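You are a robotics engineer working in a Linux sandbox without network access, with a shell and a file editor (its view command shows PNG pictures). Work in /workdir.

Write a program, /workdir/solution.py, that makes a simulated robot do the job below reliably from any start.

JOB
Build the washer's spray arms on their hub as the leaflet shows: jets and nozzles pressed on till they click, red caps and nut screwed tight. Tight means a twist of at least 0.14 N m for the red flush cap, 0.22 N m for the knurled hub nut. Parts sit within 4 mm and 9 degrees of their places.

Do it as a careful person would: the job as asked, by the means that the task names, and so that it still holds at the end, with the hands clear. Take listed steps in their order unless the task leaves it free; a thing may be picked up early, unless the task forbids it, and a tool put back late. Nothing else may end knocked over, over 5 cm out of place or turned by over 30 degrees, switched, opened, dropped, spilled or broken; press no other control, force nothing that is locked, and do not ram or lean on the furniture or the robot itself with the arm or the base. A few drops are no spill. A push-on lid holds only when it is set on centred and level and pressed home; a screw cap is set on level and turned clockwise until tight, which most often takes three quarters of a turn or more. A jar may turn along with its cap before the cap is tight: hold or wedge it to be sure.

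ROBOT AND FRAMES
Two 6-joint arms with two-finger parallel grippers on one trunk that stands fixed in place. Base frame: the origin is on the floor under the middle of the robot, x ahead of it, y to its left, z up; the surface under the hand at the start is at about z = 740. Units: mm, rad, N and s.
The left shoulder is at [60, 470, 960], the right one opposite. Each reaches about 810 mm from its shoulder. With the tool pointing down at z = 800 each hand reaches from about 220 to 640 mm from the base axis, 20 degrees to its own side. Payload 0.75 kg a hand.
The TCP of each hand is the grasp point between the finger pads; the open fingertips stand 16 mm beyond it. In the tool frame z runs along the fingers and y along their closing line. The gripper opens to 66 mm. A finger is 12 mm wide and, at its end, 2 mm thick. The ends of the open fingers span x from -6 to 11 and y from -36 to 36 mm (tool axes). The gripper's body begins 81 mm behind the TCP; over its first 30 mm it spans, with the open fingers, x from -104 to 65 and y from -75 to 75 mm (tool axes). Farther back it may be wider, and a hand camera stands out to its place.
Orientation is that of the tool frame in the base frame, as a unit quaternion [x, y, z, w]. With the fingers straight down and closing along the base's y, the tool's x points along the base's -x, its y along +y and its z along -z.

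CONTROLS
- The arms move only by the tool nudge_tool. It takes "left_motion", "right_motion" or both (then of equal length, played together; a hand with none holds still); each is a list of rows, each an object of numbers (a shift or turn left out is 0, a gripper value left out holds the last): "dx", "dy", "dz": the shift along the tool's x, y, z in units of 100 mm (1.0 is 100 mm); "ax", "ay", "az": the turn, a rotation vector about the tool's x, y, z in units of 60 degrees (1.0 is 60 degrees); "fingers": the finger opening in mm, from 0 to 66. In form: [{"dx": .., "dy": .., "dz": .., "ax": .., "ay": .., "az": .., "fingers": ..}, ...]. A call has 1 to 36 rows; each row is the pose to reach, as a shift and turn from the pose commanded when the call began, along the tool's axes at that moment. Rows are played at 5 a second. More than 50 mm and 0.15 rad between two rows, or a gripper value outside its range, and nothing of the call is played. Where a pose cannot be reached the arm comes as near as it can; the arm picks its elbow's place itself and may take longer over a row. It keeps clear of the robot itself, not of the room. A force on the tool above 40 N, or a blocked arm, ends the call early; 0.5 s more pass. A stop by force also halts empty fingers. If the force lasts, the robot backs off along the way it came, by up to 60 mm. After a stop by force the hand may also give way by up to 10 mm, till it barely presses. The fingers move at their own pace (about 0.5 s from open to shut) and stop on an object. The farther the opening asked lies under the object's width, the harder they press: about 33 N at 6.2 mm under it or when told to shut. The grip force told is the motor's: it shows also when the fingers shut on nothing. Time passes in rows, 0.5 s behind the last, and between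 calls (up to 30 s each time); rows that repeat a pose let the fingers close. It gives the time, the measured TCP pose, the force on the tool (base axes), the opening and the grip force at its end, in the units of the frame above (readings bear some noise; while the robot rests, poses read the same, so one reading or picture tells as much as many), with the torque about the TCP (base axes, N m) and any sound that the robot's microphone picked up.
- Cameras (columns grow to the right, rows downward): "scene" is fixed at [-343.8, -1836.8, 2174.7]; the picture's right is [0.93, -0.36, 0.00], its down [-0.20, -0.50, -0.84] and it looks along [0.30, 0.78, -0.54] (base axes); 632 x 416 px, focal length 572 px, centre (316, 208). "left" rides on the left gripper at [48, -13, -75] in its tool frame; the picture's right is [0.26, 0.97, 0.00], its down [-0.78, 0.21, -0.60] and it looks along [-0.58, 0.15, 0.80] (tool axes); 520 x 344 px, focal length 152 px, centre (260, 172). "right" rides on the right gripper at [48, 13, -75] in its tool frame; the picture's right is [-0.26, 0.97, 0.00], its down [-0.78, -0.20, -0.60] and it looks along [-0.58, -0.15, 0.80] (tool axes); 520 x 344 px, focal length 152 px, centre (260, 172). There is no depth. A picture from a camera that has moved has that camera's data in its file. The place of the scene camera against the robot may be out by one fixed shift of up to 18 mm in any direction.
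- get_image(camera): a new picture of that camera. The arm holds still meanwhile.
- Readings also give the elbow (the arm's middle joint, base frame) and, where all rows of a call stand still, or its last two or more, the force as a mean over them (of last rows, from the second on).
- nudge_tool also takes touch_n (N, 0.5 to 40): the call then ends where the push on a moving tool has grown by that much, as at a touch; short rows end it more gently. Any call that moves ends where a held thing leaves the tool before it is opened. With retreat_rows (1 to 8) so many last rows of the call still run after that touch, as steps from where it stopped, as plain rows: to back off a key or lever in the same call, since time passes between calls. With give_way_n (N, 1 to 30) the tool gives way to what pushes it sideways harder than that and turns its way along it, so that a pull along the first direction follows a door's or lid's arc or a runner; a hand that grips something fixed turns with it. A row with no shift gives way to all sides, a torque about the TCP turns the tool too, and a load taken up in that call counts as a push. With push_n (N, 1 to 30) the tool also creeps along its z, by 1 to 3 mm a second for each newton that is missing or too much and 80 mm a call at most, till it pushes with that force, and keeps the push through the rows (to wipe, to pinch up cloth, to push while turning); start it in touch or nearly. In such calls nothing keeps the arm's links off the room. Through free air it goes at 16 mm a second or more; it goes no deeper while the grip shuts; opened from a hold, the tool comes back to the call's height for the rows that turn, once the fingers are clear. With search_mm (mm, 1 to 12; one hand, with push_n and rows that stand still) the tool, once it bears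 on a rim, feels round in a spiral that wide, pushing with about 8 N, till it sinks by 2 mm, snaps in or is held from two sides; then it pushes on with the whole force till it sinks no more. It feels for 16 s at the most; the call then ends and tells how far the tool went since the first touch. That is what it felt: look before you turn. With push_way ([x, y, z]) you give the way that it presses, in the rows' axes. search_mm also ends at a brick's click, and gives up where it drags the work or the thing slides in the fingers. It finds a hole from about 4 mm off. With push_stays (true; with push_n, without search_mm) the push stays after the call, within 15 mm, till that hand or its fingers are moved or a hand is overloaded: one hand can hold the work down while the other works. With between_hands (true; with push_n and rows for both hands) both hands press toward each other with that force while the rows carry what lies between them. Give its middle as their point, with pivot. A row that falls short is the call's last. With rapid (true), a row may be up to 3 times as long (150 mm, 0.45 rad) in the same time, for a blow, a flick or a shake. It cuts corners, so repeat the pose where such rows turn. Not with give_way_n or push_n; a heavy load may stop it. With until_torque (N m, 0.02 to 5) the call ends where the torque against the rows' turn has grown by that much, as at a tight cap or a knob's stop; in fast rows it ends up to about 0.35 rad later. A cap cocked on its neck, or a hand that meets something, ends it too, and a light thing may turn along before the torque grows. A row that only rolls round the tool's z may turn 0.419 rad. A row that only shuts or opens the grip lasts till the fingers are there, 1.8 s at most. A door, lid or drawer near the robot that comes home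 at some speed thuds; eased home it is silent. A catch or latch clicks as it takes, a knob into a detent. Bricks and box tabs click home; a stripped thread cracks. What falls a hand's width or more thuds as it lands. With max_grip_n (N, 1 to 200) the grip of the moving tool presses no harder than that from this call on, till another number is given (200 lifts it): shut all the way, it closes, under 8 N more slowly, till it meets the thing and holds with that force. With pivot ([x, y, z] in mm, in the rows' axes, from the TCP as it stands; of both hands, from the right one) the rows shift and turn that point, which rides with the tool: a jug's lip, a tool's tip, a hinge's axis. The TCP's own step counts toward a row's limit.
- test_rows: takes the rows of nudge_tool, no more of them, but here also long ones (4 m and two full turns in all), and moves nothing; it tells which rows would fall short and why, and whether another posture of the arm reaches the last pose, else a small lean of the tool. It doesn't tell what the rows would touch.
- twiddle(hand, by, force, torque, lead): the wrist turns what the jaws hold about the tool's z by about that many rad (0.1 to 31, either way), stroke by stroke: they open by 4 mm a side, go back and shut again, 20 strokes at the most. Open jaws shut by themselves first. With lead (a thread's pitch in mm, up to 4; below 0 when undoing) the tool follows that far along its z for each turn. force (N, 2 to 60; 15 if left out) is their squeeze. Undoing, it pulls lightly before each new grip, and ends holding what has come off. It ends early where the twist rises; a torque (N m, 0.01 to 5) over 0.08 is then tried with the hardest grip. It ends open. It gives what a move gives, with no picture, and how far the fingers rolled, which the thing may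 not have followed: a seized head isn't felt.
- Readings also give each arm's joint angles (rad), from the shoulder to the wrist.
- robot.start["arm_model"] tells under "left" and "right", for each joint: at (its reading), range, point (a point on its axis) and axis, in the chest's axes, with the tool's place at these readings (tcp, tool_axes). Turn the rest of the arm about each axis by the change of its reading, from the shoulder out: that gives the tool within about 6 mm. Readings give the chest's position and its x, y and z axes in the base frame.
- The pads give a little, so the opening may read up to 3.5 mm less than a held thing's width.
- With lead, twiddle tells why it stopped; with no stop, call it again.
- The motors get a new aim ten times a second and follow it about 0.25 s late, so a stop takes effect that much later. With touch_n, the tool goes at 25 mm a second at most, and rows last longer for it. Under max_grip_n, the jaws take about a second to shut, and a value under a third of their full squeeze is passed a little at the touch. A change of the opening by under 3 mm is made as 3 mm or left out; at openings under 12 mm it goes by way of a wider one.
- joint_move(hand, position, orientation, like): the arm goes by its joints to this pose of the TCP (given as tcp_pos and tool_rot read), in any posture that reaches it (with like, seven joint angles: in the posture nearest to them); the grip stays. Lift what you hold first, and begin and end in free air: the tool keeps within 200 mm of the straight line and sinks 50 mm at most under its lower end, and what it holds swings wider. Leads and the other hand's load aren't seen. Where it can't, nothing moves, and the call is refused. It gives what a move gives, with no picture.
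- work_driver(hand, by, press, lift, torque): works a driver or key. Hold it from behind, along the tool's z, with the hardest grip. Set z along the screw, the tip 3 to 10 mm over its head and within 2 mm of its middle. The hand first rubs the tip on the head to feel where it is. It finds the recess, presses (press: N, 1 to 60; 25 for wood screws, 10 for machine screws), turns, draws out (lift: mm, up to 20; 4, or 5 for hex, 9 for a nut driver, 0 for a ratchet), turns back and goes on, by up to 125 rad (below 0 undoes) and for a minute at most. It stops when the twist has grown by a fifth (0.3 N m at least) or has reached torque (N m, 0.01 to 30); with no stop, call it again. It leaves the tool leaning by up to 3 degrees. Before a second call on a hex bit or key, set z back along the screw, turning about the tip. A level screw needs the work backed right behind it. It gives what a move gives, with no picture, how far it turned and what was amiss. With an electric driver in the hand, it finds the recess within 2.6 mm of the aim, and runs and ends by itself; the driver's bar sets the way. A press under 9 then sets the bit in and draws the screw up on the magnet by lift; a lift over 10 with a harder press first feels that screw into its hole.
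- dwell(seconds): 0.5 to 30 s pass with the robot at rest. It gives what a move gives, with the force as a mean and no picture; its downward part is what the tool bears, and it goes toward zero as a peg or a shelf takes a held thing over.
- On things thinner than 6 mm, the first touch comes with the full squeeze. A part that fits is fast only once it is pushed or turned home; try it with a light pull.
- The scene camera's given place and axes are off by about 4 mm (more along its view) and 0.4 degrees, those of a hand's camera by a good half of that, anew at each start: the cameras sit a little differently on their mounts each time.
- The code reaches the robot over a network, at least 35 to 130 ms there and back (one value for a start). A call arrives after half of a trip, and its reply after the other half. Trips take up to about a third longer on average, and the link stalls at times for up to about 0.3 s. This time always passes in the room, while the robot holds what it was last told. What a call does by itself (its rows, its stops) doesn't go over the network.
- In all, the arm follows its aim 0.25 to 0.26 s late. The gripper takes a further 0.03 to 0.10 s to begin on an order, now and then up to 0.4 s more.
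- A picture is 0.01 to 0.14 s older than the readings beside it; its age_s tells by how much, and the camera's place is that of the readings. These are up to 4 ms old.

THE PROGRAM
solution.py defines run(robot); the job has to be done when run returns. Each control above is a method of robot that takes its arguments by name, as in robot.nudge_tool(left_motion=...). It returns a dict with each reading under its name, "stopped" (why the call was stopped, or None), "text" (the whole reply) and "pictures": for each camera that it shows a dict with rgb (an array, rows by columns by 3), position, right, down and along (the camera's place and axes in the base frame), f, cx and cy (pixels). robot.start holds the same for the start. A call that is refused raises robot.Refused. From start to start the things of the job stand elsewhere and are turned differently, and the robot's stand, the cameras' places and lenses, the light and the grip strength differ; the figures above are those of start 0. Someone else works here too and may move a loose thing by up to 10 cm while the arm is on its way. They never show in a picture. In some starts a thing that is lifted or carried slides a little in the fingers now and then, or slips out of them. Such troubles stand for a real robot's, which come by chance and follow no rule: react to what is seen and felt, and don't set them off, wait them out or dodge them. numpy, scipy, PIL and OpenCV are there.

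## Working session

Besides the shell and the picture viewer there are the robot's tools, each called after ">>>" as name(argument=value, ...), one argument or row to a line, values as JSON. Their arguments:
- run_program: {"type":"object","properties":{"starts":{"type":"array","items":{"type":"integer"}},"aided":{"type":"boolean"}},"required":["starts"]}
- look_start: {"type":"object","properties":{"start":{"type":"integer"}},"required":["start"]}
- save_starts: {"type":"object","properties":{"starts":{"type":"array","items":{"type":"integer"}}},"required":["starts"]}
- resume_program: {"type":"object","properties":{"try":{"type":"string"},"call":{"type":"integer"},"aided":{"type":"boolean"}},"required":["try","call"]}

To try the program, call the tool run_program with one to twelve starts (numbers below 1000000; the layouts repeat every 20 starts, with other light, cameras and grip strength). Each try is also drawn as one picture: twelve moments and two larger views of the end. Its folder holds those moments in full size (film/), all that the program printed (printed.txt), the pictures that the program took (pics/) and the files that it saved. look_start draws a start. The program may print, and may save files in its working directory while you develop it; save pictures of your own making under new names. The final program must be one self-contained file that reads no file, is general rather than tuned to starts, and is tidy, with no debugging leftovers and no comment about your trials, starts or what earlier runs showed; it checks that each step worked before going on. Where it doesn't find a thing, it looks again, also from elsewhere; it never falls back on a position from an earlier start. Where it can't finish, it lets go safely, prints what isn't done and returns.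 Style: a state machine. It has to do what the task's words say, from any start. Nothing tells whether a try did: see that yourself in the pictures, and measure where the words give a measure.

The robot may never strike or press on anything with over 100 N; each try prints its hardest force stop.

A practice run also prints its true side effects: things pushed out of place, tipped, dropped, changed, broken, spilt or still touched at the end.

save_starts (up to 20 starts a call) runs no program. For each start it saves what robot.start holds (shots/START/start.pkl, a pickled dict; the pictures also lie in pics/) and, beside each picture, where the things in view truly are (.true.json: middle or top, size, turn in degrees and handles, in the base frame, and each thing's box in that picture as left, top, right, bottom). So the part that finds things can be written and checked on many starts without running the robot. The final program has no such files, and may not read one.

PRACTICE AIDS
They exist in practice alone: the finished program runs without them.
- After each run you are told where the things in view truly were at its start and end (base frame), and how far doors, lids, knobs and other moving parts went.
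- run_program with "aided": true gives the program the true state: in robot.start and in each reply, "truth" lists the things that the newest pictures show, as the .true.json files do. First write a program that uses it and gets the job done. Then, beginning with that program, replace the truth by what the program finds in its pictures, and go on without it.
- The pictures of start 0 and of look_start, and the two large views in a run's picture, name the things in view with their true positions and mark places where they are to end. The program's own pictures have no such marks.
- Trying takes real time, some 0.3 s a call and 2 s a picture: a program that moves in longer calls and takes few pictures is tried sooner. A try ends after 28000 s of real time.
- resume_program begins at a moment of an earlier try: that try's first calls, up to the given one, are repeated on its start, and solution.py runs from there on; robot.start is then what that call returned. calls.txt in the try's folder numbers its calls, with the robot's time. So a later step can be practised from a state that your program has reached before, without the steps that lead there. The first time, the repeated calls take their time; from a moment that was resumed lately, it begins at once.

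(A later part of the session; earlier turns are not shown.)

```bash
cd /workdir && sed -n 255,300p src/g_job.py && cat src/b_hand.py
```

```text
    def fetch(self):
        """Looks at the part from two heights, takes it and lifts it."""
        part, hold, hand = self.part, self.move.hold, self.move.hold.hand
        kind, planned = part.kind, Thing(part.kind, part.p, part.yaw)
        self.use(hand)

        def pose(height):
            turned = wrap(part.yaw - planned.yaw, math.pi) if kind.long else 0.0
            return hold.tool_pose(part.p + UP * height, self.move.pick_heading + turned)

        self.go(*pose(kind.height + 55), fingers=kind.jaws, rest=2)
        views = [self.shoot()]
        if not sight(views, part):
            return self.search
        if norm(part.p - planned.p) > 8 or abs(wrap(part.yaw - planned.yaw)) > 0.1:
            return self.choose
        hand.line(*pose(kind.height + 14), rest=2)
        views.append(self.shoot())
        if not sight(views, part):
            return self.search
        hand.line(*pose(5), step=6)
        hand.line(*pose(0), step=3)
        hand.settle(1.6)
        self.grip(hold, part.p)
        hand.line(hand.goal[0] + UP * 15, step=5, rest=0)
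        return self.put_down if self.move.place.p[2] < TABLE + 5 else self.line_up

    def grip(self, hold, p):
        """Shuts the fingers on a part that stands at p."""
        hand, kind = hold.hand, hold.kind
        hand.set_fingers(0, 4)
        if not kind.width - 4 < hand.opening < kind.width + 1.5:
            raise Setback(f"the fingers shut to {hand.opening:.0f} mm")
        tcp, R = hand.pose()
        hold.p = R.T @ (p - tcp) * [1, 0, 1]
        self.hold, hand.heard = hold, ""
        hand.relax(rest=0)

    def holds_on(self):
        return self.hold is not None and self.hand.opening > self.hold.kind.width - 6

    def look_at_load(self):
        """Takes a picture, reads from it how the part sits in the fingers, and blanks the part out."""
        if not self.holds_on():
            raise Setback("it has left the fingers")


# ---------------------------------------------------------------- moving a hand

PAD = np.array([3.5, 0.0, 11.0])                         # middle of the pads' ends, tool frame
STIFFNESS = np.array([48, 260, 227, 78, 80, 12.0])       # N m per rad of each joint's servo
SAG = np.array([0, 2.4, 2.2, 15, 13, 0]) * 1e-3          # rad per N m of gravity
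FRICTION = np.array([4, 11, 6.5, 1.5, 1, 1.5]) * 1e-3    # rad by which a joint trails its command
LEARNING = np.array([0.6, 0.6, 0.5, 0.4, 0.35, 0.4])     # share of a joint's miss that is corrected
JOINT_RANGE = np.array([[-2.9, -1.7, 0.36, -2.9, -1.7, -2.9], [2.9, 1.19, 2.9, 2.9, 2.1, 2.9]])


class Setback(Exception):
    """A step did not go as planned."""


def true_pose(side, q, errors):
    """The TCP's pose at the motor angles q, given the arm's errors: 6 joint offsets, 4 joint
    compliances, 3 shifts and 2 leans of its foot, and 3 turns of its camera."""
    p, R = forward(side, q + joint_errors(side, q, errors))
    lean = from_rotvec([*errors[13:15], 0])
    return shoulder(side) + errors[10:13] + lean @ (p - shoulder(side)), lean @ R


def joint_errors(side, q, errors):
    return errors[:6] + np.r_[0, errors[6:10], 0] * gravity_torque(side, q)


class Hand:
    """One arm, steered joint by joint with its sag and friction allowed for."""

    def __init__(self, robot, name):
        self.robot, self.name = robot, name
        self.side = 1 if name == "left" else -1
        self.errors = np.zeros(18)
        self.way = np.zeros(6)
        self.forth, self.back = FRICTION.copy(), -FRICTION
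        self.heard, self.adrift = "", True
        self.read(robot.start)
        self.command = self.q - SAG * gravity_torque(self.side, self.q)
        self.goal = self.pose()

    def read(self, reply):
        def reading(key):
            return np.array(reply[f"{self.name}_{key}"], float)

        axes = Rotation.from_quat(reading("tool_rot")).as_matrix()
        self.q = fit_angles(self.side, reading("joint angles")[[0, 1, 3, 4, 5, 6]],
                            reading("tcp_pos"), axes, 100)
        self.force = reading("mean force" if f"{self.name}_mean force" in reply else "force")
        self.torque = reading("wrist_torque")
        self.opening, self.squeeze = float(reading("opening")), float(reading("finger_force"))
        self.heard += str(reply.get("heard", ""))

    def pose(self, q=None):
        return true_pose(self.side, self.q if q is None else q, self.errors)

    def angles(self, p, R, roll=0.0):
        """Motor angles that truly bring the TCP to a pose; None where there are none."""
        lean, foot = from_rotvec([*self.errors[13:15], 0]), shoulder(self.side)
        q = inverse(self.side, foot + lean.T @ (p - foot - self.errors[10:13]), lean.T @ R, roll)
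        if q is None:
            return None
        q = q - joint_errors(self.side, q - joint_errors(self.side, q, self.errors), self.errors)
        return q if (q > JOINT_RANGE[0]).all() and (q < JOINT_RANGE[1]).all() else None

    def azimuth(self, p):
        return math.atan2(p[1] - shoulder(self.side)[1], p[0] - shoulder(self.side)[0])

    def send(self, commands, fingers=None, **options):
        """Plays joint commands as rows of the tool."""
        p0, R0 = forward(self.side, self.command)
        rows = []
        for q in commands:
            p, R = forward(self.side, q)
            step = np.r_[R0.T @ (p - p0) / 100, to_rotvec(R0.T @ R) / rad(60)]
            rows.append(dict(zip(("dx", "dy", "dz", "ax", "ay", "az"), step.tolist())))
            if fingers is not None:
                rows[-1]["fingers"] = float(np.clip(fingers, 0, 66))
        reply = self.robot.nudge_tool(**{f"{self.name}_motion": rows}, **options)
        self.read(reply)
        self.command = commands[-1]
        if reply["stopped"]:
            self.command, self.goal = self.q - SAG * gravity_torque(self.side, self.q), self.pose()
            self.adrift = True
            raise Setback(f"the {self.name} hand was stopped: {reply['stopped'][:90]}")

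    def drive(self, path, fingers=None, rest=1, push=None, free=True, way=None, **options):
        """Leads the joints along a path, each ahead by what it trails in the way it goes. With push,
        the pads bear on with that force. In free air, what is missing at the end corrects that lead."""
        commands, last, previous, turned_at = [], self.q, self.command, self.q
        for q in path:
            moves = abs(q - last) > 0.0025
            now = np.where(moves, np.sign(q - last), self.way) if way is None else np.array(way, float)
            turned_at = np.where(now != self.way, last, turned_at)
            self.way, last = now, np.where(moves, q, last)
            lead = (self.forth * (1 + now) + self.back * (1 - now)) / 2
            command = q - SAG * gravity_torque(self.side, q) + lead
            if push is not None:
                p, R = forward(self.side, q)
                command += jacobian(self.side, q, p + R @ PAD)[:3].T @ push / 1000 / STIFFNESS
            (p0, R0), (p1, R1) = forward(self.side, previous), forward(self.side, command)
            steps = 1 + int(max(norm(p1 - p0) / 40, norm(to_rotvec(R0.T @ R1)) / 0.13,
                                abs(command - previous).max() / 0.2))
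            commands += list(np.linspace(previous, command, steps + 1)[1:])
            previous = command
        commands += [previous] * rest
        for i in range(0, len(commands), 36):
            self.send(commands[i:i + 36], fingers, **options)
        if free:
            lesson = np.clip(path[-1] - self.q, -0.012, 0.012) * LEARNING * (abs(path[-1] - turned_at) > 0.007)
            self.forth = np.clip(self.forth + lesson * (self.way > 0), FRICTION - 0.012, FRICTION + 0.012)
            self.back = np.clip(self.back + lesson * (self.way < 0), -FRICTION - 0.012, 0.012 - FRICTION)

    def angles_after(self, last, p, R):
        """The angles for a pose that follow on the angles last. A straight wrist is a chance to unwind."""
        return self.angles(p, R, last[3] if abs(last[4]) > 0.1 else 0.0)

    def track(self, poses, last):
        path = []
        for p, R in poses:
            last = self.angles_after(last, p, R)
            if last is None:
                raise Setback(f"the {self.name} hand cannot reach {p.round()}")
            path.append(last)
        return path

    def follow(self, poses, **options):
        path = self.track(poses, self.q)
        self.goal = poses[-1]
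        self.drive([q for q in path[:-1] if abs(q[4]) > 0.1] + path[-1:], **options)

    def line(self, p, R=None, step=10.0, **options):
        p0, R0 = self.goal
        turn = np.zeros(3) if R is None else to_rotvec(R0.T @ R)
        steps = max(1, math.ceil(max(norm(p - p0) / step, norm(turn) / 0.1)))
        self.follow([(p0 + (p - p0) * s, R0 @ from_rotvec(turn * s))
                     for s in np.linspace(0, 1, steps + 1)[1:]], **options)

    def within_reach(self, p, R):
        """The position nearest to p, toward the shoulder, that the hand reaches with these axes."""
        wrist = (p - R[:, 2] * WRIST_TO_TCP - shoulder(self.side)) * [1, 1, 0]
        for drawn_in in range(0, 240, 3):
            if self.angles(p - drawn_in * wrist / norm(wrist), R) is not None:
                return p - drawn_in * wrist / norm(wrist)
        return p

    def rise(self, q, by):
        """Joint path straight up from the angles q, as far as the reach allows."""
        (p, R), path = self.pose(q), [q]
        for dz in np.linspace(0, by, math.ceil(by / 25) + 1)[1:]:
            q = self.angles_after(path[-1], self.within_reach(p + UP * dz, R), R)
            if q is not None and (abs(q[4]) > 0.15 or dz == by):
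                path.append(q)
        return path

    def travel(self, p, R, shortfall, **options):
        """Goes up, across by the joints, and straight down to a pose.
        shortfall(p, R) tells how much higher the hand has to be to pass a pose safely."""
        up = self.rise(self.q, shortfall(*self.pose()))
        down = self.rise(*self.track([(p, R)], np.zeros(6)), shortfall(p, R))[::-1]
        steps = math.ceil(max(abs(down[0] - up[-1]) * [25, 25, 18, 9, 12, 9]))
        across = np.linspace(up[-1], down[0], steps + 1)[1:-1]
        for _ in range(2):
            poses = [self.pose(q) for q in across]
            lifts = np.array([shortfall(*pose) for pose in poses])
            for i, q in enumerate(across):
                lift = max(lifts - 18 * np.maximum(abs(np.arange(len(lifts)) - i) - 1, 0))
                q[1] -= lift / max(norm((poses[i][0] - shoulder(self.side))[:2]), 250)
        self.goal = p, R
        self.drive(up[1:] + list(across) + down, **options)

    def miss(self):
        return self.pose()[0] - self.goal[0]

    def blocked(self):
        return self.miss()[2] > 3.5 and self.force[2] > 8

    def come_down(self, p, R, run_up=8.0, **options):
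        """Reaches a pose from run_up above it, with every joint under way."""
        above, q = self.track([(self.within_reach(p + UP * run_up, R), R), (p, R)], self.q)
        start = np.where(abs(above - q) > 0.008, above, q - 0.008 * np.where(self.way < 0, -1, 1))
        self.goal = p, R
        self.drive([start, *np.linspace(start, q, 2 + int(run_up / 4))], **options)

    def settle(self, tolerance, tries=3):
        for _ in range(tries):
            if norm(self.miss() * [1, 1, 0.5]) < tolerance or self.blocked():
                break
            self.come_down(*self.goal)

    def set_fingers(self, opening, rest=3):
        self.send([self.command] * rest, opening)

    def relax(self, **options):
        """Takes the load off the joints where they stand."""
        self.goal = self.pose()
        self.drive([self.q], free=False, way=np.zeros(6), **options)

    def anchor(self):
        """Tells the robot, in free air, which pose counts as commanded, if a stop has left that in doubt."""
        if self.adrift:
            p, R = forward(self.side, self.command)
            self.read(self.robot.joint_move(hand=self.name, position=p.tolist(),
                                            orientation=Rotation.from_matrix(R).as_quat().tolist()))
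            self.adrift = False
```

```bash
cd /workdir && cat src/c_parts.py src/d_view.py
```

```text
# ---------------------------------------------------------------- the parts (mm)

def circle(radius, x=0.0, y=0.0):
    a = np.linspace(0, 2 * math.pi, max(24, int(5 * radius)), endpoint=False)
    return np.c_[x + radius * np.cos(a), y + radius * np.sin(a)]


def outline(quarter):
    """Closed anticlockwise line, a point each mm, from its first quarter."""
    quarter = np.array(quarter, float)
    half = np.vstack([quarter, quarter[::-1] * [-1, 1]])
    corners = np.vstack([half, -half, half[:1]])
    run = np.r_[0, np.cumsum(np.linalg.norm(np.diff(corners, axis=0), axis=1))]
    at = np.arange(0, run[-1] - 0.5, 1.0)
    return np.c_[np.interp(at, run, corners[:, 0]), np.interp(at, run, corners[:, 1])]


def lathe(profile, x=0.0, z=0.0):
    return np.vstack([np.c_[c, np.full(len(c), z + h)] for r, h in profile for c in [circle(r, x)]])


# How the inside of an edge differs from its outside, as weights of red, green and blue.
DARK, BLUISH, BRASS, ANY = (-0.33, -0.33, -0.33), (-2.0, 0.0, 1.8), (1.2, 0.5, -1.2), None
BLUE, RED, YELLOW, GREEN = (-1.0, 0.0, 0.6), (0.6, -1.0, 0.0), (0.45, 0.3, -1.0), (-0.7, 0.6, -0.3)


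class Body:
    """A convex piece, seen by its silhouette."""

    def __init__(self, points, colour):
        self.points, self.colour = points, colour

    def edges(self, view, p, R):
        points = self.points @ R.T + p
        pixels, depth = view.project(points)
        if depth.min() < 15:
            return np.zeros((0, 3)), np.zeros((0, 2))
        ring = cv2.convexHull(pixels.astype("f4"), returnPoints=False)[:, 0]
        ring = np.r_[ring, ring[0]]
        run = np.r_[0, np.cumsum(np.linalg.norm(np.diff(pixels[ring], axis=0), axis=1))]
        at = np.arange(1.0, run[-1], 2.0)
        side = np.searchsorted(run, at) - 1
        along = (pixels[ring[side + 1]] - pixels[ring[side]]) / np.diff(run)[side, None]
        return np.array([np.interp(at, run, c) for c in points[ring].T]).T, along[:, ::-1] * [1, -1]


class Wall:
    """An upright wall along a line: its foot shows where it faces the camera, else its top."""

    def __init__(self, line, foot, top, colour):
        self.line, self.foot, self.top, self.colour = line, foot, top, colour
        along = np.roll(line, -1, 0) - np.roll(line, 1, 0)
        self.along = np.c_[along / np.linalg.norm(along, axis=1)[:, None], np.zeros(len(line))]
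        self.outward = np.cross(self.along, UP)

    def edges(self, view, p, R):
        eye = R.T @ (view.position - p)
        facing = ((eye[:2] - self.line) * self.outward[:, :2]).sum(1) > 0
        points = np.c_[self.line, np.where(facing, self.foot, self.top)] @ R.T + p
        pixels, depth = view.project(points)
        along = view.project(points + self.along @ R.T)[0] - pixels
        length = np.linalg.norm(along, axis=1) + 1e-6
        spaced = np.diff(np.cumsum(length.clip(0, 2.5)) // 2.5, prepend=0) > 0
        keep = spaced & (depth > 15) & (eye[2] > self.top + 3)
        return points[keep], (along[:, ::-1] * [-1, 1] / length[:, None])[keep]


class Kind:
    """What is known of one sort of part. Its frame is at the middle of its underside.
    pieces are what the cameras see; blocks, as (x, half length, half width, rounding, top), the room it takes."""

    def __init__(self, name, length, width, height, pieces, blocks=None, grip_height=5.0, colour=None):
        self.name, self.length, self.width, self.height = name, length, width, height
        self.pieces, self.grip_height, self.colour = pieces, grip_height, colour
        self.blocks = np.array(blocks or [(0, 0, 0, width / 2, height)], float)
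        self.long = length > width
        self.jaws = min(66.0, width + 16.0)
        rim = pieces[0].line[::10] if self.long else circle(width / 2)[::int(width / 4)]
        self.underside = np.c_[rim, np.zeros(len(rim))]
        self.hull = np.vstack([self.underside, self.underside + UP * self.blocks[0, 4]])


def coloured(name, profile, colour, grip_height=5.0):
    width = 2 * max(r for r, _ in profile)
    return Kind(name, width, width, profile[-1][1], [Body(lathe(profile), colour)], None, grip_height, colour)


WASH_LINE = outline([(172, 0), (172, 7), (167, 14), (158, 17), (38, 20), (16, 26), (0, 26)])
RINSE_LINE = outline([(146, 0), (146, 4), (140, 9.5), (34, 10.5), (12, 21), (0, 21)])
JET_PEGS, CAP_STUDS, NOZZLE_PEGS = (50, -50, 95, -95), (152, -152), (130, 90, 50, -50, -90, -130)
SHAFT_TOP, STUD_TOP = 115.0, 129.0

HUB = Kind("hub", 110, 110, STUD_TOP, [Wall(outline([(55, 0), (55, 55), (0, 55)]), 0, 6, DARK)],
           [(0, 55, 55, 0, 11), (0, 0, 0, 27, 30), (0, 6, 9, 0, SHAFT_TOP), (0, 0, 0, 4, STUD_TOP)])
JET = coloured("blue jet", [(9.4, 0), (9.4, 12), (7.3, 15.5), (3.5, 18)], BLUE)
NOZZLE = coloured("yellow nozzle", [(7.8, 0), (7.8, 11.5), (4, 17)], YELLOW)
CAP = coloured("red cap", [(13.4, 0), (13.4, 14.5), (12.4, 16)], RED)
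SPACER = coloured("green spacer", [(17, 0), (17, 26)], GREEN, 8)
RING = Kind("white ring", 40, 40, 9, [Wall(circle(20), 0, 9, ANY), Wall(circle(11.5), 9, 9, ANY)], None, 2)
NUT = Kind("hub nut", 36, 36, 17, [Wall(circle(18), 0, 17, ANY), Wall(circle(4), 17, 17, DARK)])
WASH_ARM = Kind("wash arm", 344, 52, 33,
                [Wall(WASH_LINE, 0, 24, BLUISH), Wall(outline([(9.8, 0), (9.8, 6.8), (0, 6.8)]), 24, 24, ANY),
                 *[Wall(circle(2.5, x), 33, 33, DARK) for x in JET_PEGS]],
                [(0, 154, 0, 19, 24), (0, 14, 0, 26, 24), *[(x, 0, 0, 5.5, 33) for x in JET_PEGS + CAP_STUDS]], 6)
RINSE_ARM = Kind("rinse arm", 292, 42, 24,
                 [Wall(RINSE_LINE, 0, 16, DARK),
                  *[Body(lathe([(4, 16), (4, 23), (3, 24)], x), BRASS) for x in NOZZLE_PEGS]],
                 [(0, 136, 0, 10.5, 16), (0, 6, 0, 21, 16), *[(x, 0, 0, 4, 24) for x in NOZZLE_PEGS]], 3)


class Thing:
    """One part, and where it is thought to be."""

    def __init__(self, kind, p, yaw=0.0):
        self.kind, self.p, self.R = kind, np.array(p, float), rot_z(yaw)
        self.match = 0.0

    @property
    def yaw(self):
        return math.atan2(self.R[1, 0], self.R[0, 0])

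    def at(self, points):
        return np.asarray(points, float) @ self.R.T + self.p

    def blocks(self):
        """Rows of x, y, the cosine and sine of the turn, half length, half width, rounding and top."""
        own, way = self.kind.blocks, np.array([math.cos(self.yaw), math.sin(self.yaw)])
        return np.c_[self.p[:2] + own[:, :1] * way, np.tile(way, (len(own), 1)), own[:, 1:4], self.p[2] + own[:, 4]]


def gaps(points, blocks):
    """Level and upright distances from each point to each block, negative inside."""
    dx, dy = points[:, :1] - blocks[:, 0], points[:, 1:2] - blocks[:, 1]
    along = np.maximum(abs(dx * blocks[:, 2] + dy * blocks[:, 3]) - blocks[:, 4], 0)
    across = np.maximum(abs(dy * blocks[:, 2] - dx * blocks[:, 3]) - blocks[:, 5], 0)
    return np.hypot(along, across) - blocks[:, 6], points[:, 2:] - blocks[:, 7]


def blocks_of(things):
    return np.vstack([thing.blocks() for thing in things] + [[(1e4, 0, 1, 0, 0, 0, 0, 0)]])


def room_around(thing, others):
    """The level distance from a thing to the nearest of some others."""
    return gaps(thing.at(np.vstack([thing.kind.underside, [0, 0, 0]])), blocks_of(others))[0].min()


# ---------------------------------------------------------------- pictures

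# A finger in the tool frame, y counted from its inner face: convex lumps, and edges with the span used.
FINGER_LUMPS = ([(8.6, 2.4, 16), (8.6, 0, 16), (-1, 0, 16), (21, 28, -44), (21, 0, -44), (-26, 5, -55), (-26, 28, -55)],
                [(x, y, z) for x, z in ((19, -38), (26, -45), (29, -52), (24, -62), (-20, -62)) for y in (0, 26)])
FINGER_EDGES = (((8.6, 2.45, 16), (15.94, 18.15, -20), 0.1, 0.8), ((6, 0, 16), (-0.88, 0, 16), 0.25, 0.75),
                ((-0.88, 0, 16), (-21.17, 5.64, -40), 0.05, 0.8))
EDGE_SHRINK = 0.3       # pixels by which a light ground eats into a darker thing


class Camera:
    """The camera on a hand."""

    def __init__(self, hand):
        self.hand = hand
        picture = hand.robot.start["pictures"][hand.name]
        p, R = forward(hand.side, hand.q)
        self.mount, self.mount_axes = R.T @ (picture["position"] - p), R.T @ self.axes(picture)
        self.mount_error = np.zeros(3)
        self.white = np.full(3, 140.0)

    @staticmethod
    def axes(picture):
        left, _, right = np.linalg.svd(np.array([picture[k] for k in ("right", "down", "along")], float).T)
        return left @ right

    def shoot(self):
        return View(self, self.hand.robot.get_image(camera=self.hand.name)["pictures"][self.hand.name])

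    def learn_white(self, views):
        """Takes the table's colour as neutral."""
        xs, ys = np.arange(320, 660, 8.0), np.arange(-400, 400, 8.0)
        colours = np.vstack([image[seen > 0] for view in views for image, seen in [view.ground(TABLE, xs, ys)]])
        colours = colours[colours.max(1) * self.white.max() < 245]
        self.white = self.white * np.median(colours / (colours[:, 1:2] + 0.01), 0) * np.median(colours[:, 1])

    def learn_mount(self, views):
        """Finds from the fingers' edges how the camera truly sits against them."""
        for reach in (12, 8, 5, 3, 2):
            rows, misses = [], []
            for view in views:
                view.place()
                for sign, (a, b, begin, end) in itertools.product((1, -1), FINGER_EDGES):
                    points = view.on_finger(np.linspace(a, b, 2), sign)
                    ends, inside = view.project(points)[0], view.project(view.on_finger([(0, 3, -5)], sign))[0][0]
                    normal = (ends[1] - ends[0])[::-1] * [1, -1] / norm(ends[1] - ends[0])
                    normal *= np.sign(normal @ (ends[0] - inside))
                    count = max(3, int(norm(ends[1] - ends[0]) * (end - begin) / 4))
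                    points = points[0] + np.linspace(begin, end, count)[:, None] * (points[1] - points[0])
                    normals = np.tile(normal, (count, 1))
                    offset, contrast = view.strongest(points, normals, DARK, reach)
                    rows.append((-view.gradient(points, normals) @ view.tool[1])[contrast > 0.12])
                    misses.append(offset[contrast > 0.12])
            J, miss = np.vstack(rows), np.concatenate(misses)
            step = np.zeros(3)
            for _ in range(8):
                weight = 1 / (1 + ((miss - J @ step) / (reach / 4)) ** 2)
                step = np.linalg.solve(J.T @ (J * weight[:, None]) + np.eye(3), J.T @ (weight * miss))
            self.mount_error += step


class View:
    """One picture, with the place that it was taken from."""

    def __init__(self, camera, picture):
        self.camera, self.hand, self.opening = camera, camera.hand, camera.hand.opening
        R = camera.axes(picture) @ camera.mount_axes.T
        self.q = fit_angles(self.hand.side, self.hand.q, picture["position"] - R @ camera.mount, R, 300)
        self.focal, self.centre = float(picture["f"]), np.array([picture["cx"], picture["cy"]], float)
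        self.rgb = cv2.GaussianBlur(picture["rgb"].astype("f4"), (0, 0), 0.6)
        self.wobble = np.zeros(6)
        self.place()
        self.mask_fingers()

    def place(self):
        """Puts the camera where the arm's known errors and this picture's own wobble say."""
        self.tool = p, R = self.hand.pose(self.q)
        R = R @ from_rotvec(self.hand.errors[15:])
        self.position = p + R @ (self.camera.mount + self.camera.mount_error) + self.wobble[:3]
        self.axes = from_rotvec(self.wobble[3:]) @ R @ self.camera.mount_axes

    def by_errors(self):
        """How the camera shifts and turns with each of the arm's errors."""
        side, (p, R), foot = self.hand.side, self.tool, shoulder(self.hand.side)
        bent = self.q + joint_errors(side, self.q, self.hand.errors)
        joints = jacobian(side, bent, self.position - self.hand.errors[10:13])
        flat = np.eye(3)[:2]
        return np.hstack([joints, joints[:, 1:5] * gravity_torque(side, self.q)[1:5], np.eye(6)[:, :3],
                          np.hstack([np.cross(flat, self.position - foot), flat]).T,
                          np.hstack([np.cross(R.T, self.position - p), R.T]).T])

    def on_finger(self, points, sign):
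        points = (np.array(points, float) + [0, self.opening / 2, 0]) * [1, sign, 1]
        return points @ self.tool[1].T + self.tool[0]

    def mask_fingers(self):
        self.hidden = np.zeros(self.rgb.shape[:2], "u1")
        self.hidden[int(self.centre[1] + 0.5 * self.focal):] = 1
        for sign, lump in itertools.product((1, -1), FINGER_LUMPS):
            self.mask(self.on_finger(lump, sign))
        self.hidden[:2] = self.hidden[:, :2] = self.hidden[:, -2:] = 1

    def mask(self, points):
        hull = cv2.convexHull(self.project(points)[0].astype("i4"))
        cv2.fillConvexPoly(self.hidden, hull, 1)
        cv2.polylines(self.hidden, [hull], True, 1, 7)

    def project(self, points):
        local = (points - self.position) @ self.axes
        return local[..., :2] / np.maximum(local[..., 2:], 1.0) * self.focal + self.centre, local[..., 2]

    def at_height(self, pixel, z):
        ray = self.axes @ np.r_[(pixel - self.centre) / self.focal, 1]
        return self.position + ray * (z - self.position[2]) / min(ray[2], -1e-3)

    def shows(self, points):
        pixels, depth = self.project(points)
        column, row = np.clip(pixels, 0, np.array(self.hidden.shape[::-1]) - 1).astype(int).T
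        return (self.hidden[row, column].T == 0) & (depth > 15)

    def sample(self, pixels):
        pixels = (pixels - 0.5).astype("f4")
        colours = cv2.remap(self.rgb, pixels[..., 0], pixels[..., 1], cv2.INTER_LINEAR, borderMode=cv2.BORDER_REPLICATE)
        return colours / self.camera.white.astype("f4")

    def ground(self, z, xs, ys):
        """The picture laid flat on a level plane (rows along y), and its pixels per mm there."""
        points = np.stack(np.broadcast_arrays(xs[None], ys[:, None], z), -1)
        pixels, depth = self.project(points)
        sharpness = self.focal * np.sqrt(max(self.position[2] - z, 0) / np.maximum(depth, 15) ** 3)
        steep = self.position[2] - z > 0.4 * np.linalg.norm(points - self.position, axis=-1)
        return self.sample(pixels), sharpness * steep * self.shows(points)

    def gradient(self, points, normals):
        """Pixels that edge points move along their normals for each mm of shift."""
        local = (points - self.position) @ self.axes
        sideways = -(normals * local[:, :2]).sum(1) / local[:, 2]
        return np.c_[normals, sideways] * self.focal / local[:, 2:] @ self.axes.T

    def contrasts(self, points, normals, colour, reach):
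        """Contrast across each edge point, at offsets of half a pixel out to reach."""
        steps = np.arange(-math.ceil(2 * reach) - 3, math.ceil(2 * reach) + 4) / 2
        across = self.project(points)[0][:, None] + steps[:, None] * normals[:, None]
        along = normals[:, None, ::-1] * [1, -1]
        profile = (self.sample(across - along) + self.sample(across) + self.sample(across + along)) / 3
        change = profile[:, :-4] - profile[:, 4:]
        if colour is ANY:
            return steps[2:-2], np.linalg.norm(change, axis=2) / 1.7
        return steps[2:-2] + EDGE_SHRINK, change @ np.array(colour, "f4")

    def strongest(self, points, normals, colour, reach):
        """Offset and contrast of the likeliest edge near each edge point."""
        steps, contrast = self.contrasts(points, normals, colour, reach)
        before, middle, after = contrast[:, :-2], contrast[:, 1:-1], contrast[:, 2:]
        peaks = np.where((middle >= before) & (middle >= after), middle, 0)
        best = np.arange(len(points)), np.argmax(peaks * np.exp(-0.5 * (steps[1:-1] / reach) ** 2), 1)
        bend = np.minimum(before - 2 * middle + after, -1e-6)[best]
        return steps[1:-1][best[1]] + np.clip(0.25 * (before - after)[best] / bend, -0.5, 0.5), peaks[best]

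    def edges(self, thing):
        """The visible edge points of a thing, piece by piece."""
        for piece in thing.kind.pieces:
            points, normals = piece.edges(self, thing.p, thing.R)
            visible = self.shows(points) & (np.linalg.norm(points - self.position, axis=1) < 480)
            if visible.sum() >= 3:
                yield points[visible], normals[visible], piece.colour

    def spots(self, kind, z):
        """Middles of the patches that have a part's colour and size, at its height over z."""
        r, g, b = (self.rgb / self.camera.white.astype("f4")).transpose(2, 0, 1)
        total = r + g + b + 0.2
        coloured_as = {JET: (b - r > 0.16 * total) & (b > 1.25 * g), CAP: (r - g > 0.22 * total) & (g < 1.5 * b + 0.1),
                       NOZZLE: (g - b > 0.14 * total) & (r - g < 0.2 * total) & (r > 0.95 * g),
                       SPACER: (g - r > 0.12 * total) & (g > 1.15 * b)}[kind]
        _, _, sizes, middles = cv2.connectedComponentsWithStats(coloured_as.astype("u1"))
        found = []
        for size, middle in zip(sizes[1:], middles[1:]):
            p = self.at_height(middle + 0.5, z + kind.height / 2) - UP * kind.height / 2
            if size[4] < 10 or norm(p - self.position) > 520 or self.position[2] - z < 0.25 * norm(p - self.position):
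                continue
            points = kind.pieces[0].points + p
            area = cv2.contourArea(cv2.convexHull(self.project(points)[0].astype("f4")))
            if 0.5 * area < size[4] < 1.6 * area and self.shows(points).mean() > 0.85:
                found.append(p)
        return found


# ---------------------------------------------------------------- fitting shapes to pictures

ERROR_SPREAD = np.r_[[0.012] * 3, [0.035] * 3, 0.001, 0.001, 0.006, 0.006, [5.0] * 3, [0.004] * 2, [0.004] * 3]
FAINTEST_EDGE = 0.05
EDGE_SWELL = 0.3        # pixels by which all of a thing's edges may look too far in or out


def spread(level, height, yaw=1e-5, tilt=1e-5):
    """Covariance of a shift (mm) and a turn (rad)."""
    return np.diag(np.array([level, level, height, tilt, tilt, yaw]) ** 2.0)


WOBBLE = spread(0.5, 0.5, 0.003, 0.003)


def adjust(views, things, reaches, doubts, wobbles=None, hands=()):
    """Moves things, and corrects the hands given, till the drawn edges lie on the seen ones.
    doubts and wobbles are the prior covariances of the things and of the views."""
    priors = [np.diag(ERROR_SPREAD ** 2)] * len(hands) + list(doubts) + list(wobbles or [WOBBLE] * len(views))
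    information = block_diag(*map(np.linalg.inv, priors))
    ends = np.cumsum([len(prior) for prior in priors])
    slot = dict(zip([*hands, *things, *views], np.split(np.arange(ends[-1]), ends[:-1])))
    x = np.concatenate([hand.errors for hand in hands] + [np.zeros(6 * len(things))] + [v.wobble for v in views])
    for reach in reaches:
        blocks, tally = [], {thing: np.zeros(2) for thing in things}
        for view in views:
            view.place()
            by_errors = view.by_errors() if view.hand in hands else None
            for thing in things:
                pieces = [(points, normals, *view.strongest(points, normals, colour, reach))
                          for points, normals, colour in view.edges(thing)]
                if not pieces:
                    continue
                points, normals, offset, contrast = map(np.concatenate, zip(*pieces))
                tally[thing] += ((contrast > FAINTEST_EDGE) & (abs(offset) < 1.2)).sum(), len(offset)
                g = view.gradient(points, normals)
                by_view = -np.hstack([g, np.cross(points - view.position, g)])
                J, columns = [g, np.cross(points - thing.p, g), by_view], [slot[thing], slot[view]]
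                if by_errors is not None:
                    J, columns = J + [by_view @ by_errors], columns + [slot[view.hand]]
                weight = (contrast > FAINTEST_EDGE) / (0.5 ** 2 + (0.05 / (contrast + 1e-6)) ** 2)
                blocks.append((np.hstack(J), np.concatenate(columns), offset, weight))
        step = np.zeros(len(x))
        for scale in (reach, reach / 2, reach / 3):
            H, b = information.copy(), -information @ x
            for J, columns, offset, weight in blocks:
                weight = weight / (1 + ((offset - J @ step[columns]) / scale) ** 2) ** 2
                weighted = J.T * weight
                weighted -= np.outer(weighted.sum(1), weight) / (weight.sum() + EDGE_SWELL ** -2)
                H[np.ix_(columns, columns)] += weighted @ J
                b[columns] += weighted @ offset
            step = np.linalg.solve(H, b)
        x += step
        for hand in hands:
            hand.errors = x[slot[hand]]
        for thing in things:
            thing.p, thing.R = thing.p + step[slot[thing][:3]], from_rotvec(step[slot[thing][3:]]) @ thing.R
            thing.match = tally[thing][0] / max(tally[thing][1], 12)
        for view in views:
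            view.wobble = x[slot[view]]
            view.place()


def snap(views, thing, distance, turn=0.0):
    """Shifts and turns a thing to where its edges have most contrast, trying all of a small range."""
    shifts = np.linspace(-distance, distance, 2 * min(int(distance / 0.7), 12) + 1)
    turns = np.linspace(-turn, turn, 2 * min(int(turn / 0.006), 16) + 1)
    tries = np.array(list(itertools.product(shifts, shifts, turns)))
    score = -0.2 * np.linalg.norm(tries / [distance, distance, turn + 1e-9], axis=1)
    for view in views:
        for points, normals, colour in view.edges(thing):
            g = view.gradient(points, normals)
            offsets = np.c_[g[:, :2], np.cross(points - thing.p, g)[:, 2]] @ tries.T
            steps, contrast = view.contrasts(points, normals, colour, min(abs(offsets).max() + 1, 60))
            index = np.clip(np.round((offsets - steps[0]) * 2).astype(int), 0, len(steps) - 1)
            score += np.take_along_axis(np.tanh(contrast / 0.2), index, 1).sum(0)
    x, y, yaw = tries[np.argmax(score)]
    thing.p, thing.R = thing.p + [x, y, 0], rot_z(yaw) @ thing.R
```

```bash
cd /workdir && cat src/e_survey.py src/f_plan.py src/x_rec.py
```

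```text
# ---------------------------------------------------------------- finding things

def find_plate(view):
    """Where one picture puts the hub's black plate: a dark square on a light ground."""
    xs, ys = np.arange(280, 700, 3.0), np.arange(-400, 400, 3.0)
    image, sharpness = view.ground(TABLE + 5, xs, ys)
    seen = (sharpness > 0.2).astype("f4")
    dark = (image.mean(2) < 0.45) * seen
    x, y = np.meshgrid(*[np.arange(-78, 79, 3.0)] * 2)
    square = np.maximum(abs(x), abs(y))
    shares, covers = [], []
    for zone in ((square < 51) & (np.hypot(x, y) > 40), square > 63):
        dark_part, cover = (cv2.filter2D(a, -1, zone.astype("f4") / zone.sum(), borderType=cv2.BORDER_CONSTANT)
                            for a in (dark, seen))
        shares.append(dark_part / (cover + 0.03))
        covers.append(cover)
    score = (shares[0] - 1.5 * shares[1]) * (np.minimum(*covers) > 0.6)
    row, column = np.unravel_index(np.argmax(score), score.shape)
    return np.array([xs[column], ys[row], TABLE]) if score[row, column] > 0.45 else None


def clusters(points, radius):
    """Middles of the groups among points, with their counts, the fullest first."""
    points, groups = np.array(points).reshape(-1, 3), []
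    while len(points):
        near = np.linalg.norm(points[:, None] - points, axis=2) < radius
        group = near[np.argmax(near.sum(1))]
        groups.append((np.median(points[group], 0), group.sum()))
        points = points[~group]
    return groups


def on_bench(p, hub):
    return -235 < p[0] - hub.p[0] < 290 and abs(p[1] - hub.p[1]) < 560 and not (
        p[0] - hub.p[0] > 255 and abs(p[1] - hub.p[1]) < 260)


def find_hub(views):
    """The hub's rough place, and where each picture that shows it puts it."""
    sightings = {view: p for view in views for p in [find_plate(view)] if p is not None}
    if not sightings:
        raise Setback("the hub was not found")
    hub = Thing(HUB, clusters(list(sightings.values()), 45)[0][0])
    return hub, {view: p for view, p in sightings.items() if norm(p - hub.p) < 60}


def calibrate(hands, views):
    """Works out both arms' errors and the hub's place from pictures of the hub and the coloured parts."""
    hub, sightings = find_hub(views)
    close = list(sightings)
    if min(sum(view.hand is hand for view in close) for hand in hands) < 3:
        raise Setback("the hub was seen too seldom")
    loose = spread(20, 10, 0.04, 0.03)
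    for view in close:
        view.wobble = np.r_[hub.p - sightings[view], 0, 0, 0]
        adjust([view], [hub], (6, 5, 4, 3, 2), [spread(1e-3, 1e-3)], [loose])
    for slack in (0.1, 0.01, 0.001):
        adjust(close, [hub], (4, 3), [spread(20, 1e-3, 0.03)], [WOBBLE + loose * slack] * len(close), hands)
    for view in views:
        view.place()
    for radius, reaches in ((20, (5, 4, 3)), (8, (3, 2, 2, 1.5))):
        parts = [Thing(kind, p) for kind in (JET, NOZZLE, CAP, SPACER)
                 for p, count in clusters([p for view in views for p in view.spots(kind, TABLE)], radius)
                 if count > 1 and on_bench(p, hub)]
        adjust(views, [hub] + parts, reaches, [spread(20, 1e-3, 0.03)] + [spread(10, 1e-3)] * len(parts), None, hands)
    return hub


def find_outlines(views, kind, low, high, z=TABLE):
    """Places in a rectangle where the pictures agree on the outline of a part's top, best first."""
    cell = 3.0 if kind.long else 1.5
    margin = kind.length / 2 + 5
    xs, ys = (np.arange(a - margin, b + margin, cell) for a, b in zip(low, high))
    top = kind.pieces[0].top
    field, total = np.zeros((len(ys), len(xs)), complex), 0.02
    for view in views:
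        image, sharpness = view.ground(z + top, xs, ys)
        slope = (cv2.Sobel(image, -1, 1, 0) + 1j * cv2.Sobel(image, -1, 0, 1)) ** 2
        direction = slope.mean(2)
        weight = cv2.erode(np.minimum(sharpness, 1.0), np.ones((3, 3))) ** 3
        field, total = field + weight * direction / (abs(direction) + 0.2 ** 2), total + weight
    field /= total
    walls = [piece for piece in kind.pieces if isinstance(piece, Wall) and piece.top == top]
    half = int(margin / cell)
    best, best_yaw = np.zeros(field.shape), np.zeros(field.shape)
    for yaw in np.arange(0, math.pi, rad(2)) if kind.long else [0.0]:
        kernel, turn = np.zeros((2 * half + 1,) * 2, complex), np.exp(1j * yaw)
        for wall in walls:
            at = (wall.line @ [1, 1j]) * turn / cell + half * (1 + 1j)
            np.add.at(kernel, (np.round(at.imag).astype(int), np.round(at.real).astype(int)),
                      (wall.outward[:, :2] @ [1, 1j] * turn) ** 2)
        kernel /= abs(kernel).sum()
        score = sum(cv2.filter2D(part(field).astype("f4"), -1, part(kernel).astype("f4"), borderType=cv2.BORDER_CONSTANT)
                    for part in (np.real, np.imag))
        best_yaw, best = np.where(score > best, yaw, best_yaw), np.maximum(score, best)
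    best = best[half:-half, half:-half]
    found = []
    while len(found) < 8 and best.max() > 0.15:
        row, column = np.unravel_index(np.argmax(best), best.shape)
        found.append(Thing(kind, (xs[column + half], ys[row + half], z), best_yaw[row + half, column + half]))
        found[-1].match = best.max()
        cv2.circle(best, (int(column), int(row)), int(kind.width * 0.75 / cell), 0, -1)
    return found


def sight(views, thing, level=4.0, height=0.7):
    """Fits a part to pictures taken near it, given how well its place is known; False if it is not there."""
    seen = Thing(thing.kind, thing.p, thing.yaw)
    snap(views[:1], seen, 2 * level, 0.05 * seen.kind.long)
    adjust(views, [seen], (3, 2, 1.5), [spread(level, height, 0.05 if seen.kind.long else 1e-5)], wobbles_of(views))
    thing.match = seen.match
    if seen.match > 0.5:
        thing.p, thing.R = seen.p, seen.R
    return seen.match > 0.5


def find_on_axis(views, place, span):
    """A part that sits at its place or up to span above it; None if there is none."""
    tries = [Thing(place.kind, place.p + UP * height, place.yaw) for height in np.arange(0, span, 4.0)]
    for thing in tries:
        sight(views, thing, 2.5, 2)
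    best = max(tries, key=lambda thing: thing.match)
    return best if best.match > (0.75 if place.kind.colour else 0.55) else None


def wobbles_of(views):
    """The last picture is the measure, since the hand goes on from there."""
    return [WOBBLE * 0.5] * (len(views) - 1) + [WOBBLE * 0.02]


def measure_carrier(views, carrier, hub):
    """The hub, or an arm on it, as pictures taken over one of its seats show it."""
    seen = Thing(carrier.kind, carrier.p, carrier.yaw)
    if carrier is hub:
        adjust(views, [seen], (3, 2, 1.5), [spread(1.5, 0.8, 0.005)], wobbles_of(views))
        return seen
    snap(views[:1], seen, 1.0, 0.09)
    adjust(views, [seen], (3, 2, 1.5), [spread(1.2, 0.8, 0.05, 0.004)], wobbles_of(views))
    if seen.match < 0.4:
        raise Setback(f"the {carrier.kind.name} is not seen on the hub")
    return seen


def take_stock(views, hub, known, wanted):
    """Finds on the bench as many parts of each kind as wanted lists, apart from the known ones."""
    found = []
    low, high = hub.p[:2] + [-230, -550], hub.p[:2] + [290, 550]
    for kind in (WASH_ARM, RINSE_ARM, JET, NOZZLE, CAP, SPACER, RING, NUT):
        if kind not in wanted:
            continue
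        if kind.colour:
            spots = [p for view in views for p in view.spots(kind, TABLE)]
            candidates = [Thing(kind, p) for p, _ in clusters(spots, 9)]
        else:
            candidates = find_outlines(views, kind, low, high)
        least = 0.55 if kind.long else 0.25
        taken = 0
        for thing in candidates:
            if taken == wanted.count(kind) or not on_bench(thing.p, hub) or not (kind.colour or thing.match > least):
                continue
            if gaps(thing.p[None], blocks_of([hub] + [other for other in known + found if other.p[2] < TABLE + 5]))[0].min() < 4:
                continue
            adjust(views, [thing], (3, 2, 1.5), [spread(4, 1e-3, 0.05 if kind.long else 1e-5)], [WOBBLE * 1e-3] * len(views))
            if thing.match > (0.42 if kind is NUT else 0.5):
                found.append(thing)
                taken += 1
    return found


# ---------------------------------------------------------------- choosing grips

TILTS = [rad(t) for t in (0, 12, 24, 35, 44, 50, 55)]
SWINGS = [rad(s) for s in (0, 15, -15, 30, -30, 45, -45, 60, -60, 80, -80, 100, -100, 125, -125, 150, -150)]


def grid(xs, ys, zs):
    return np.array(list(itertools.product(xs, ys, zs)), float)


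def finger_points():
    """Points on one finger; y counts from its inner face."""
    sections = []
    for z in (16, 10, 3, -5, -14, -24, -35, -47, -60):
        back, front, outer = (np.interp(-z, (-16, 0, 20, 38, 62), sizes) for sizes in (
            (-1, -6, -14, -28, -28), (8.6, 11, 16, 28, 28), (2.5, 9.5, 18, 27, 30)))
        sections.append(grid(np.linspace(back, front, 3 if z > -10 else 5), np.linspace(0, outer, 2 if z > -10 else 3), [z]))
    return np.vstack(sections)


FINGER = finger_points()
GRIPPER = np.vstack([
    grid((-20, -7, 7, 20), np.linspace(-76, 76, 13), [-73]), grid((-20, 20), np.linspace(-76, 76, 13), [-96]),
    *[grid([x], (-24, -12, 0, 12, 24), [z]) for x, z in ((33, -85), (45, -75), (55, -69), (66, -79), (52, -92))],
    grid(np.linspace(-115, -35, 6), (-30, -15, 0, 15, 30), [-95]),
    grid([25], (-35, -18, 0, 18, 35), np.linspace(-110, -240, 9))])


@functools.lru_cache(maxsize=None)
def hand_points(opening):
    finger = FINGER + [0, opening / 2, 0]
    return np.vstack([finger, finger * [1, -1, 1], GRIPPER])


def clearance(points, blocks):
    """How far points stay from blocks, room overhead counting threefold."""
    level, upright = gaps(points, blocks)
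    return np.hypot(np.maximum(level, 0), 3 * np.maximum(upright, 0)).min(initial=99)


class Hold:
    """How a part sits in a hand: its place and its axes in the tool frame."""

    def __init__(self, hand, kind, tilt):
        self.hand, self.kind, self.tilt = hand, kind, tilt
        R = tool_axes(0, tilt)
        lowest = 16 * math.cos(tilt) + max(8.6 * math.sin(tilt), -math.sin(tilt))
        self.p, self.R = R.T @ [(R @ PAD)[0], 0, -kind.grip_height - lowest], R.T
        self.room = clearance((GRIPPER - self.p) @ self.R, Thing(kind, np.zeros(3)).blocks())
        self.seen = True

    def tool_pose(self, p, heading):
        """Where the tool is when the part stands upright at p."""
        R = rot_z(heading) @ self.R.T
        return p - R @ self.p, R

    def part_pose(self, p, R):
        return p + R @ self.p, R @ self.R

    def sound(self):
        """Whether the part is still held as it was meant to be."""
        tips = (np.array([(8.6, 0, 16), (-1, 0, 16)]) - self.p) @ self.R
        turned = norm(to_rotvec(tool_axes(0, self.tilt) @ self.R))
        return self.seen and turned < 0.17 and 1 < tips[:, 2].min() < self.kind.grip_height + 4.5

    def cost(self, p, heading, blocks, lift):
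        """How awkward it is to have the part at p, coming straight down from lift above it."""
        tcp, R = self.tool_pose(p, heading)
        low = self.hand.angles(tcp, R)
        high = low if low is None else self.hand.angles(tcp + UP * lift, R, low[3])
        if high is None or high[2] < 0.52 or low[4] * high[4] < 0 or min(abs(low[4]), abs(high[4])) < 0.2:
            return math.inf
        room = min(self.room, clearance(hand_points(self.kind.jaws) @ R.T + tcp, blocks))
        if room < 3:
            return math.inf
        looking = self.hand.angles(tcp + UP * (lift + 50), R, high[3])
        wrist_flips = looking is not None and (looking[4] * np.sign(low[4]) < 0.15 or abs(looking[3]) > 1.5)
        return (5 * wrist_flips + (max(0, 16 - room) / 5) ** 2 + (wrap(heading - self.hand.azimuth(p)) / 1.2) ** 2
                + (max(0, 0.9 - high[2]) / 0.25) ** 2 + (max(0, 0.5 - abs(low[4])) / 0.25) ** 2
                + (low[3] / 1.5) ** 2 + (self.tilt / 0.7) ** 2)

    def best_heading(self, place, blocks, lift=30.0, sweep=0.0):
        """Cost and heading of the best way to have the part at a place, and to turn it clockwise by sweep."""
        blocks = blocks[gaps(place.p[None], blocks)[0][0] < 260]
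        azimuth = self.hand.azimuth(place.p)
        headings = (place.yaw, place.yaw + math.pi) if self.kind.long else [azimuth + swing for swing in SWINGS]
        best = math.inf, azimuth
        for heading in headings:
            cost = 0.0
            for turned in np.linspace(0, sweep, math.ceil(sweep / 0.4) + 1):
                cost = max(cost, self.cost(place.p, heading - turned, blocks, lift))
                if cost >= best[0]:
                    break
            best = min(best, (cost, heading))
        return best


class Move(NamedTuple):
    """One way to take a part from where it is to a place."""
    cost: float
    hold: Hold = None
    pick_heading: float = 0.0
    place: Thing = None
    place_heading: float = 0.0


def cheapest(moves):
    return min(moves, key=lambda move: move.cost, default=Move(math.inf))


class Options:
    """For each hand and tilt, the best way to have a part at one place."""

    def __init__(self, hands, place, blocks, lift=30.0, sweep=0.0):
        self.place, self.ways = place, {}
        for hand in hands:
            if norm((place.p - shoulder(hand.side))[:2]) < 790:
                for tilt in TILTS:
                    self.ways[hand, tilt] = Hold(hand, place.kind, tilt).best_heading(place, blocks, lift, sweep)

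    def cost(self):
        return min((cost for cost, _ in self.ways.values()), default=math.inf)

    def move_to(self, goal):
        return cheapest(Move(cost + goal.ways[key][0], Hold(key[0], self.place.kind, key[1]), heading,
                             goal.place, goal.ways[key][1]) for key, (cost, heading) in self.ways.items() if key in goal.ways)


# ---- development only
import pickle, time, traceback, copy
np.set_printoptions(precision=2, suppress=True, linewidth=170)
LOG = []
class Recorder:
    def __init__(s, robot):
        s.r = robot; s.start = robot.start; s.Refused = robot.Refused; LOG.append(('start', {}, robot.start))
    def __getattr__(s, name):
        def call(**kw):
            try: rep = getattr(s.r, name)(**kw)
            except s.r.Refused as e:
                LOG.append((name, kw, str(e))); raise
            keep = dict(rep)
            if name == 'get_image':
                keep['pictures'] = {k: dict(v, rgb=cv2.imencode('.jpg', v['rgb'], [cv2.IMWRITE_JPEG_QUALITY, 97, cv2.IMWRITE_JPEG_SAMPLING_FACTOR, cv2.IMWRITE_JPEG_SAMPLING_FACTOR_444])[1]) for k, v in rep['pictures'].items()}
            else: keep['pictures'] = {}
            keep['text'] = keep['text'][-400:] if keep.get('stopped') or keep.get('heard') else ''
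            LOG.append((name, kw, keep)); return rep
        return call
NOTES = []
def note(tag, **kw): NOTES.append((len(LOG) - 1, tag, kw))
def _th(t): return None if t is None else (t.kind.name, t.p.copy(), t.R.copy(), t.match)
def _snap(J):
    return dict(hand=J.hand.name, seat=J.seats.index(J.seat), part=_th(J.part), place=_th(getattr(J, 'place', None)), hub=_th(J.hub),
                hold=J.hold and (J.hold.p.copy(), J.hold.R.copy(), J.hold.tilt), pose=J.hand.pose(), goal=J.hand.goal,
                loose=[_th(t) for t in J.loose], mounted=[_th(t) for t in J.mounted()],
                move=J.move and J.move.hold and (J.move.cost, J.move.hold.hand.name, J.move.hold.tilt, J.move.pick_heading, _th(J.move.place), J.move.place_heading),
                cal={h.name: (h.errors.copy(), J.cameras[h].mount_error.copy(), J.cameras[h].white.copy(), h.forth.copy(), h.back.copy()) for h in J.hands})
def _wrap(name):
    f = getattr(Job, name)
    @functools.wraps(f)
    def g(J, *a, **k):
        note('>' + name, args=[x for x in a if isinstance(x, (int, float))], **_snap(J))
        try: r = f(J, *a, **k)
        except Exception as e:
            note('!' + name, error=repr(e), **_snap(J)); raise
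        note('<' + name, **_snap(J)); return r
    setattr(Job, name, g)
for _n in list(vars(Job)):
    if callable(vars(Job)[_n]) and not isinstance(vars(Job)[_n], staticmethod) and _n not in ('__init__', 'run', 'carrier', 'straight_place', 'mounted', 'obstacles', 'held_at', 'shoot', 'free_places', 'go', 'use', 'carry', 'shortfall', 'on_peg', 'holds_on', 'clicked', 'report'): _wrap(_n)
_adjust = adjust
def adjust(views, things, *a, **k):
    before = [_th(t) for t in things]; _adjust(views, things, *a, **k)
    if len(views) < 6: note('adjust', before=before, after=[_th(t) for t in things], views=[(v.index, v.position.copy(), v.axes.copy(), v.wobble.copy()) for v in views])
_vinit = View.__init__
def _vi(v, *a):
    v.index = len(LOG) - 1; _vinit(v, *a)
View.__init__ = _vi
_drive = Hand.drive
def _dr(h, path, *a, **k):
    try: _drive(h, path, *a, **k)
    finally: note('drive', hand=h.name, goal=h.goal, pose=h.pose(), push=k.get('push'), force=h.force, torque=h.torque, opening=h.opening, heard=h.heard[-60:])
Hand.drive = _dr
_run = run
def run(robot):
    try: _run(Recorder(robot))
    finally: pickle.dump((LOG, NOTES), open('log.pkl', 'wb'))
```

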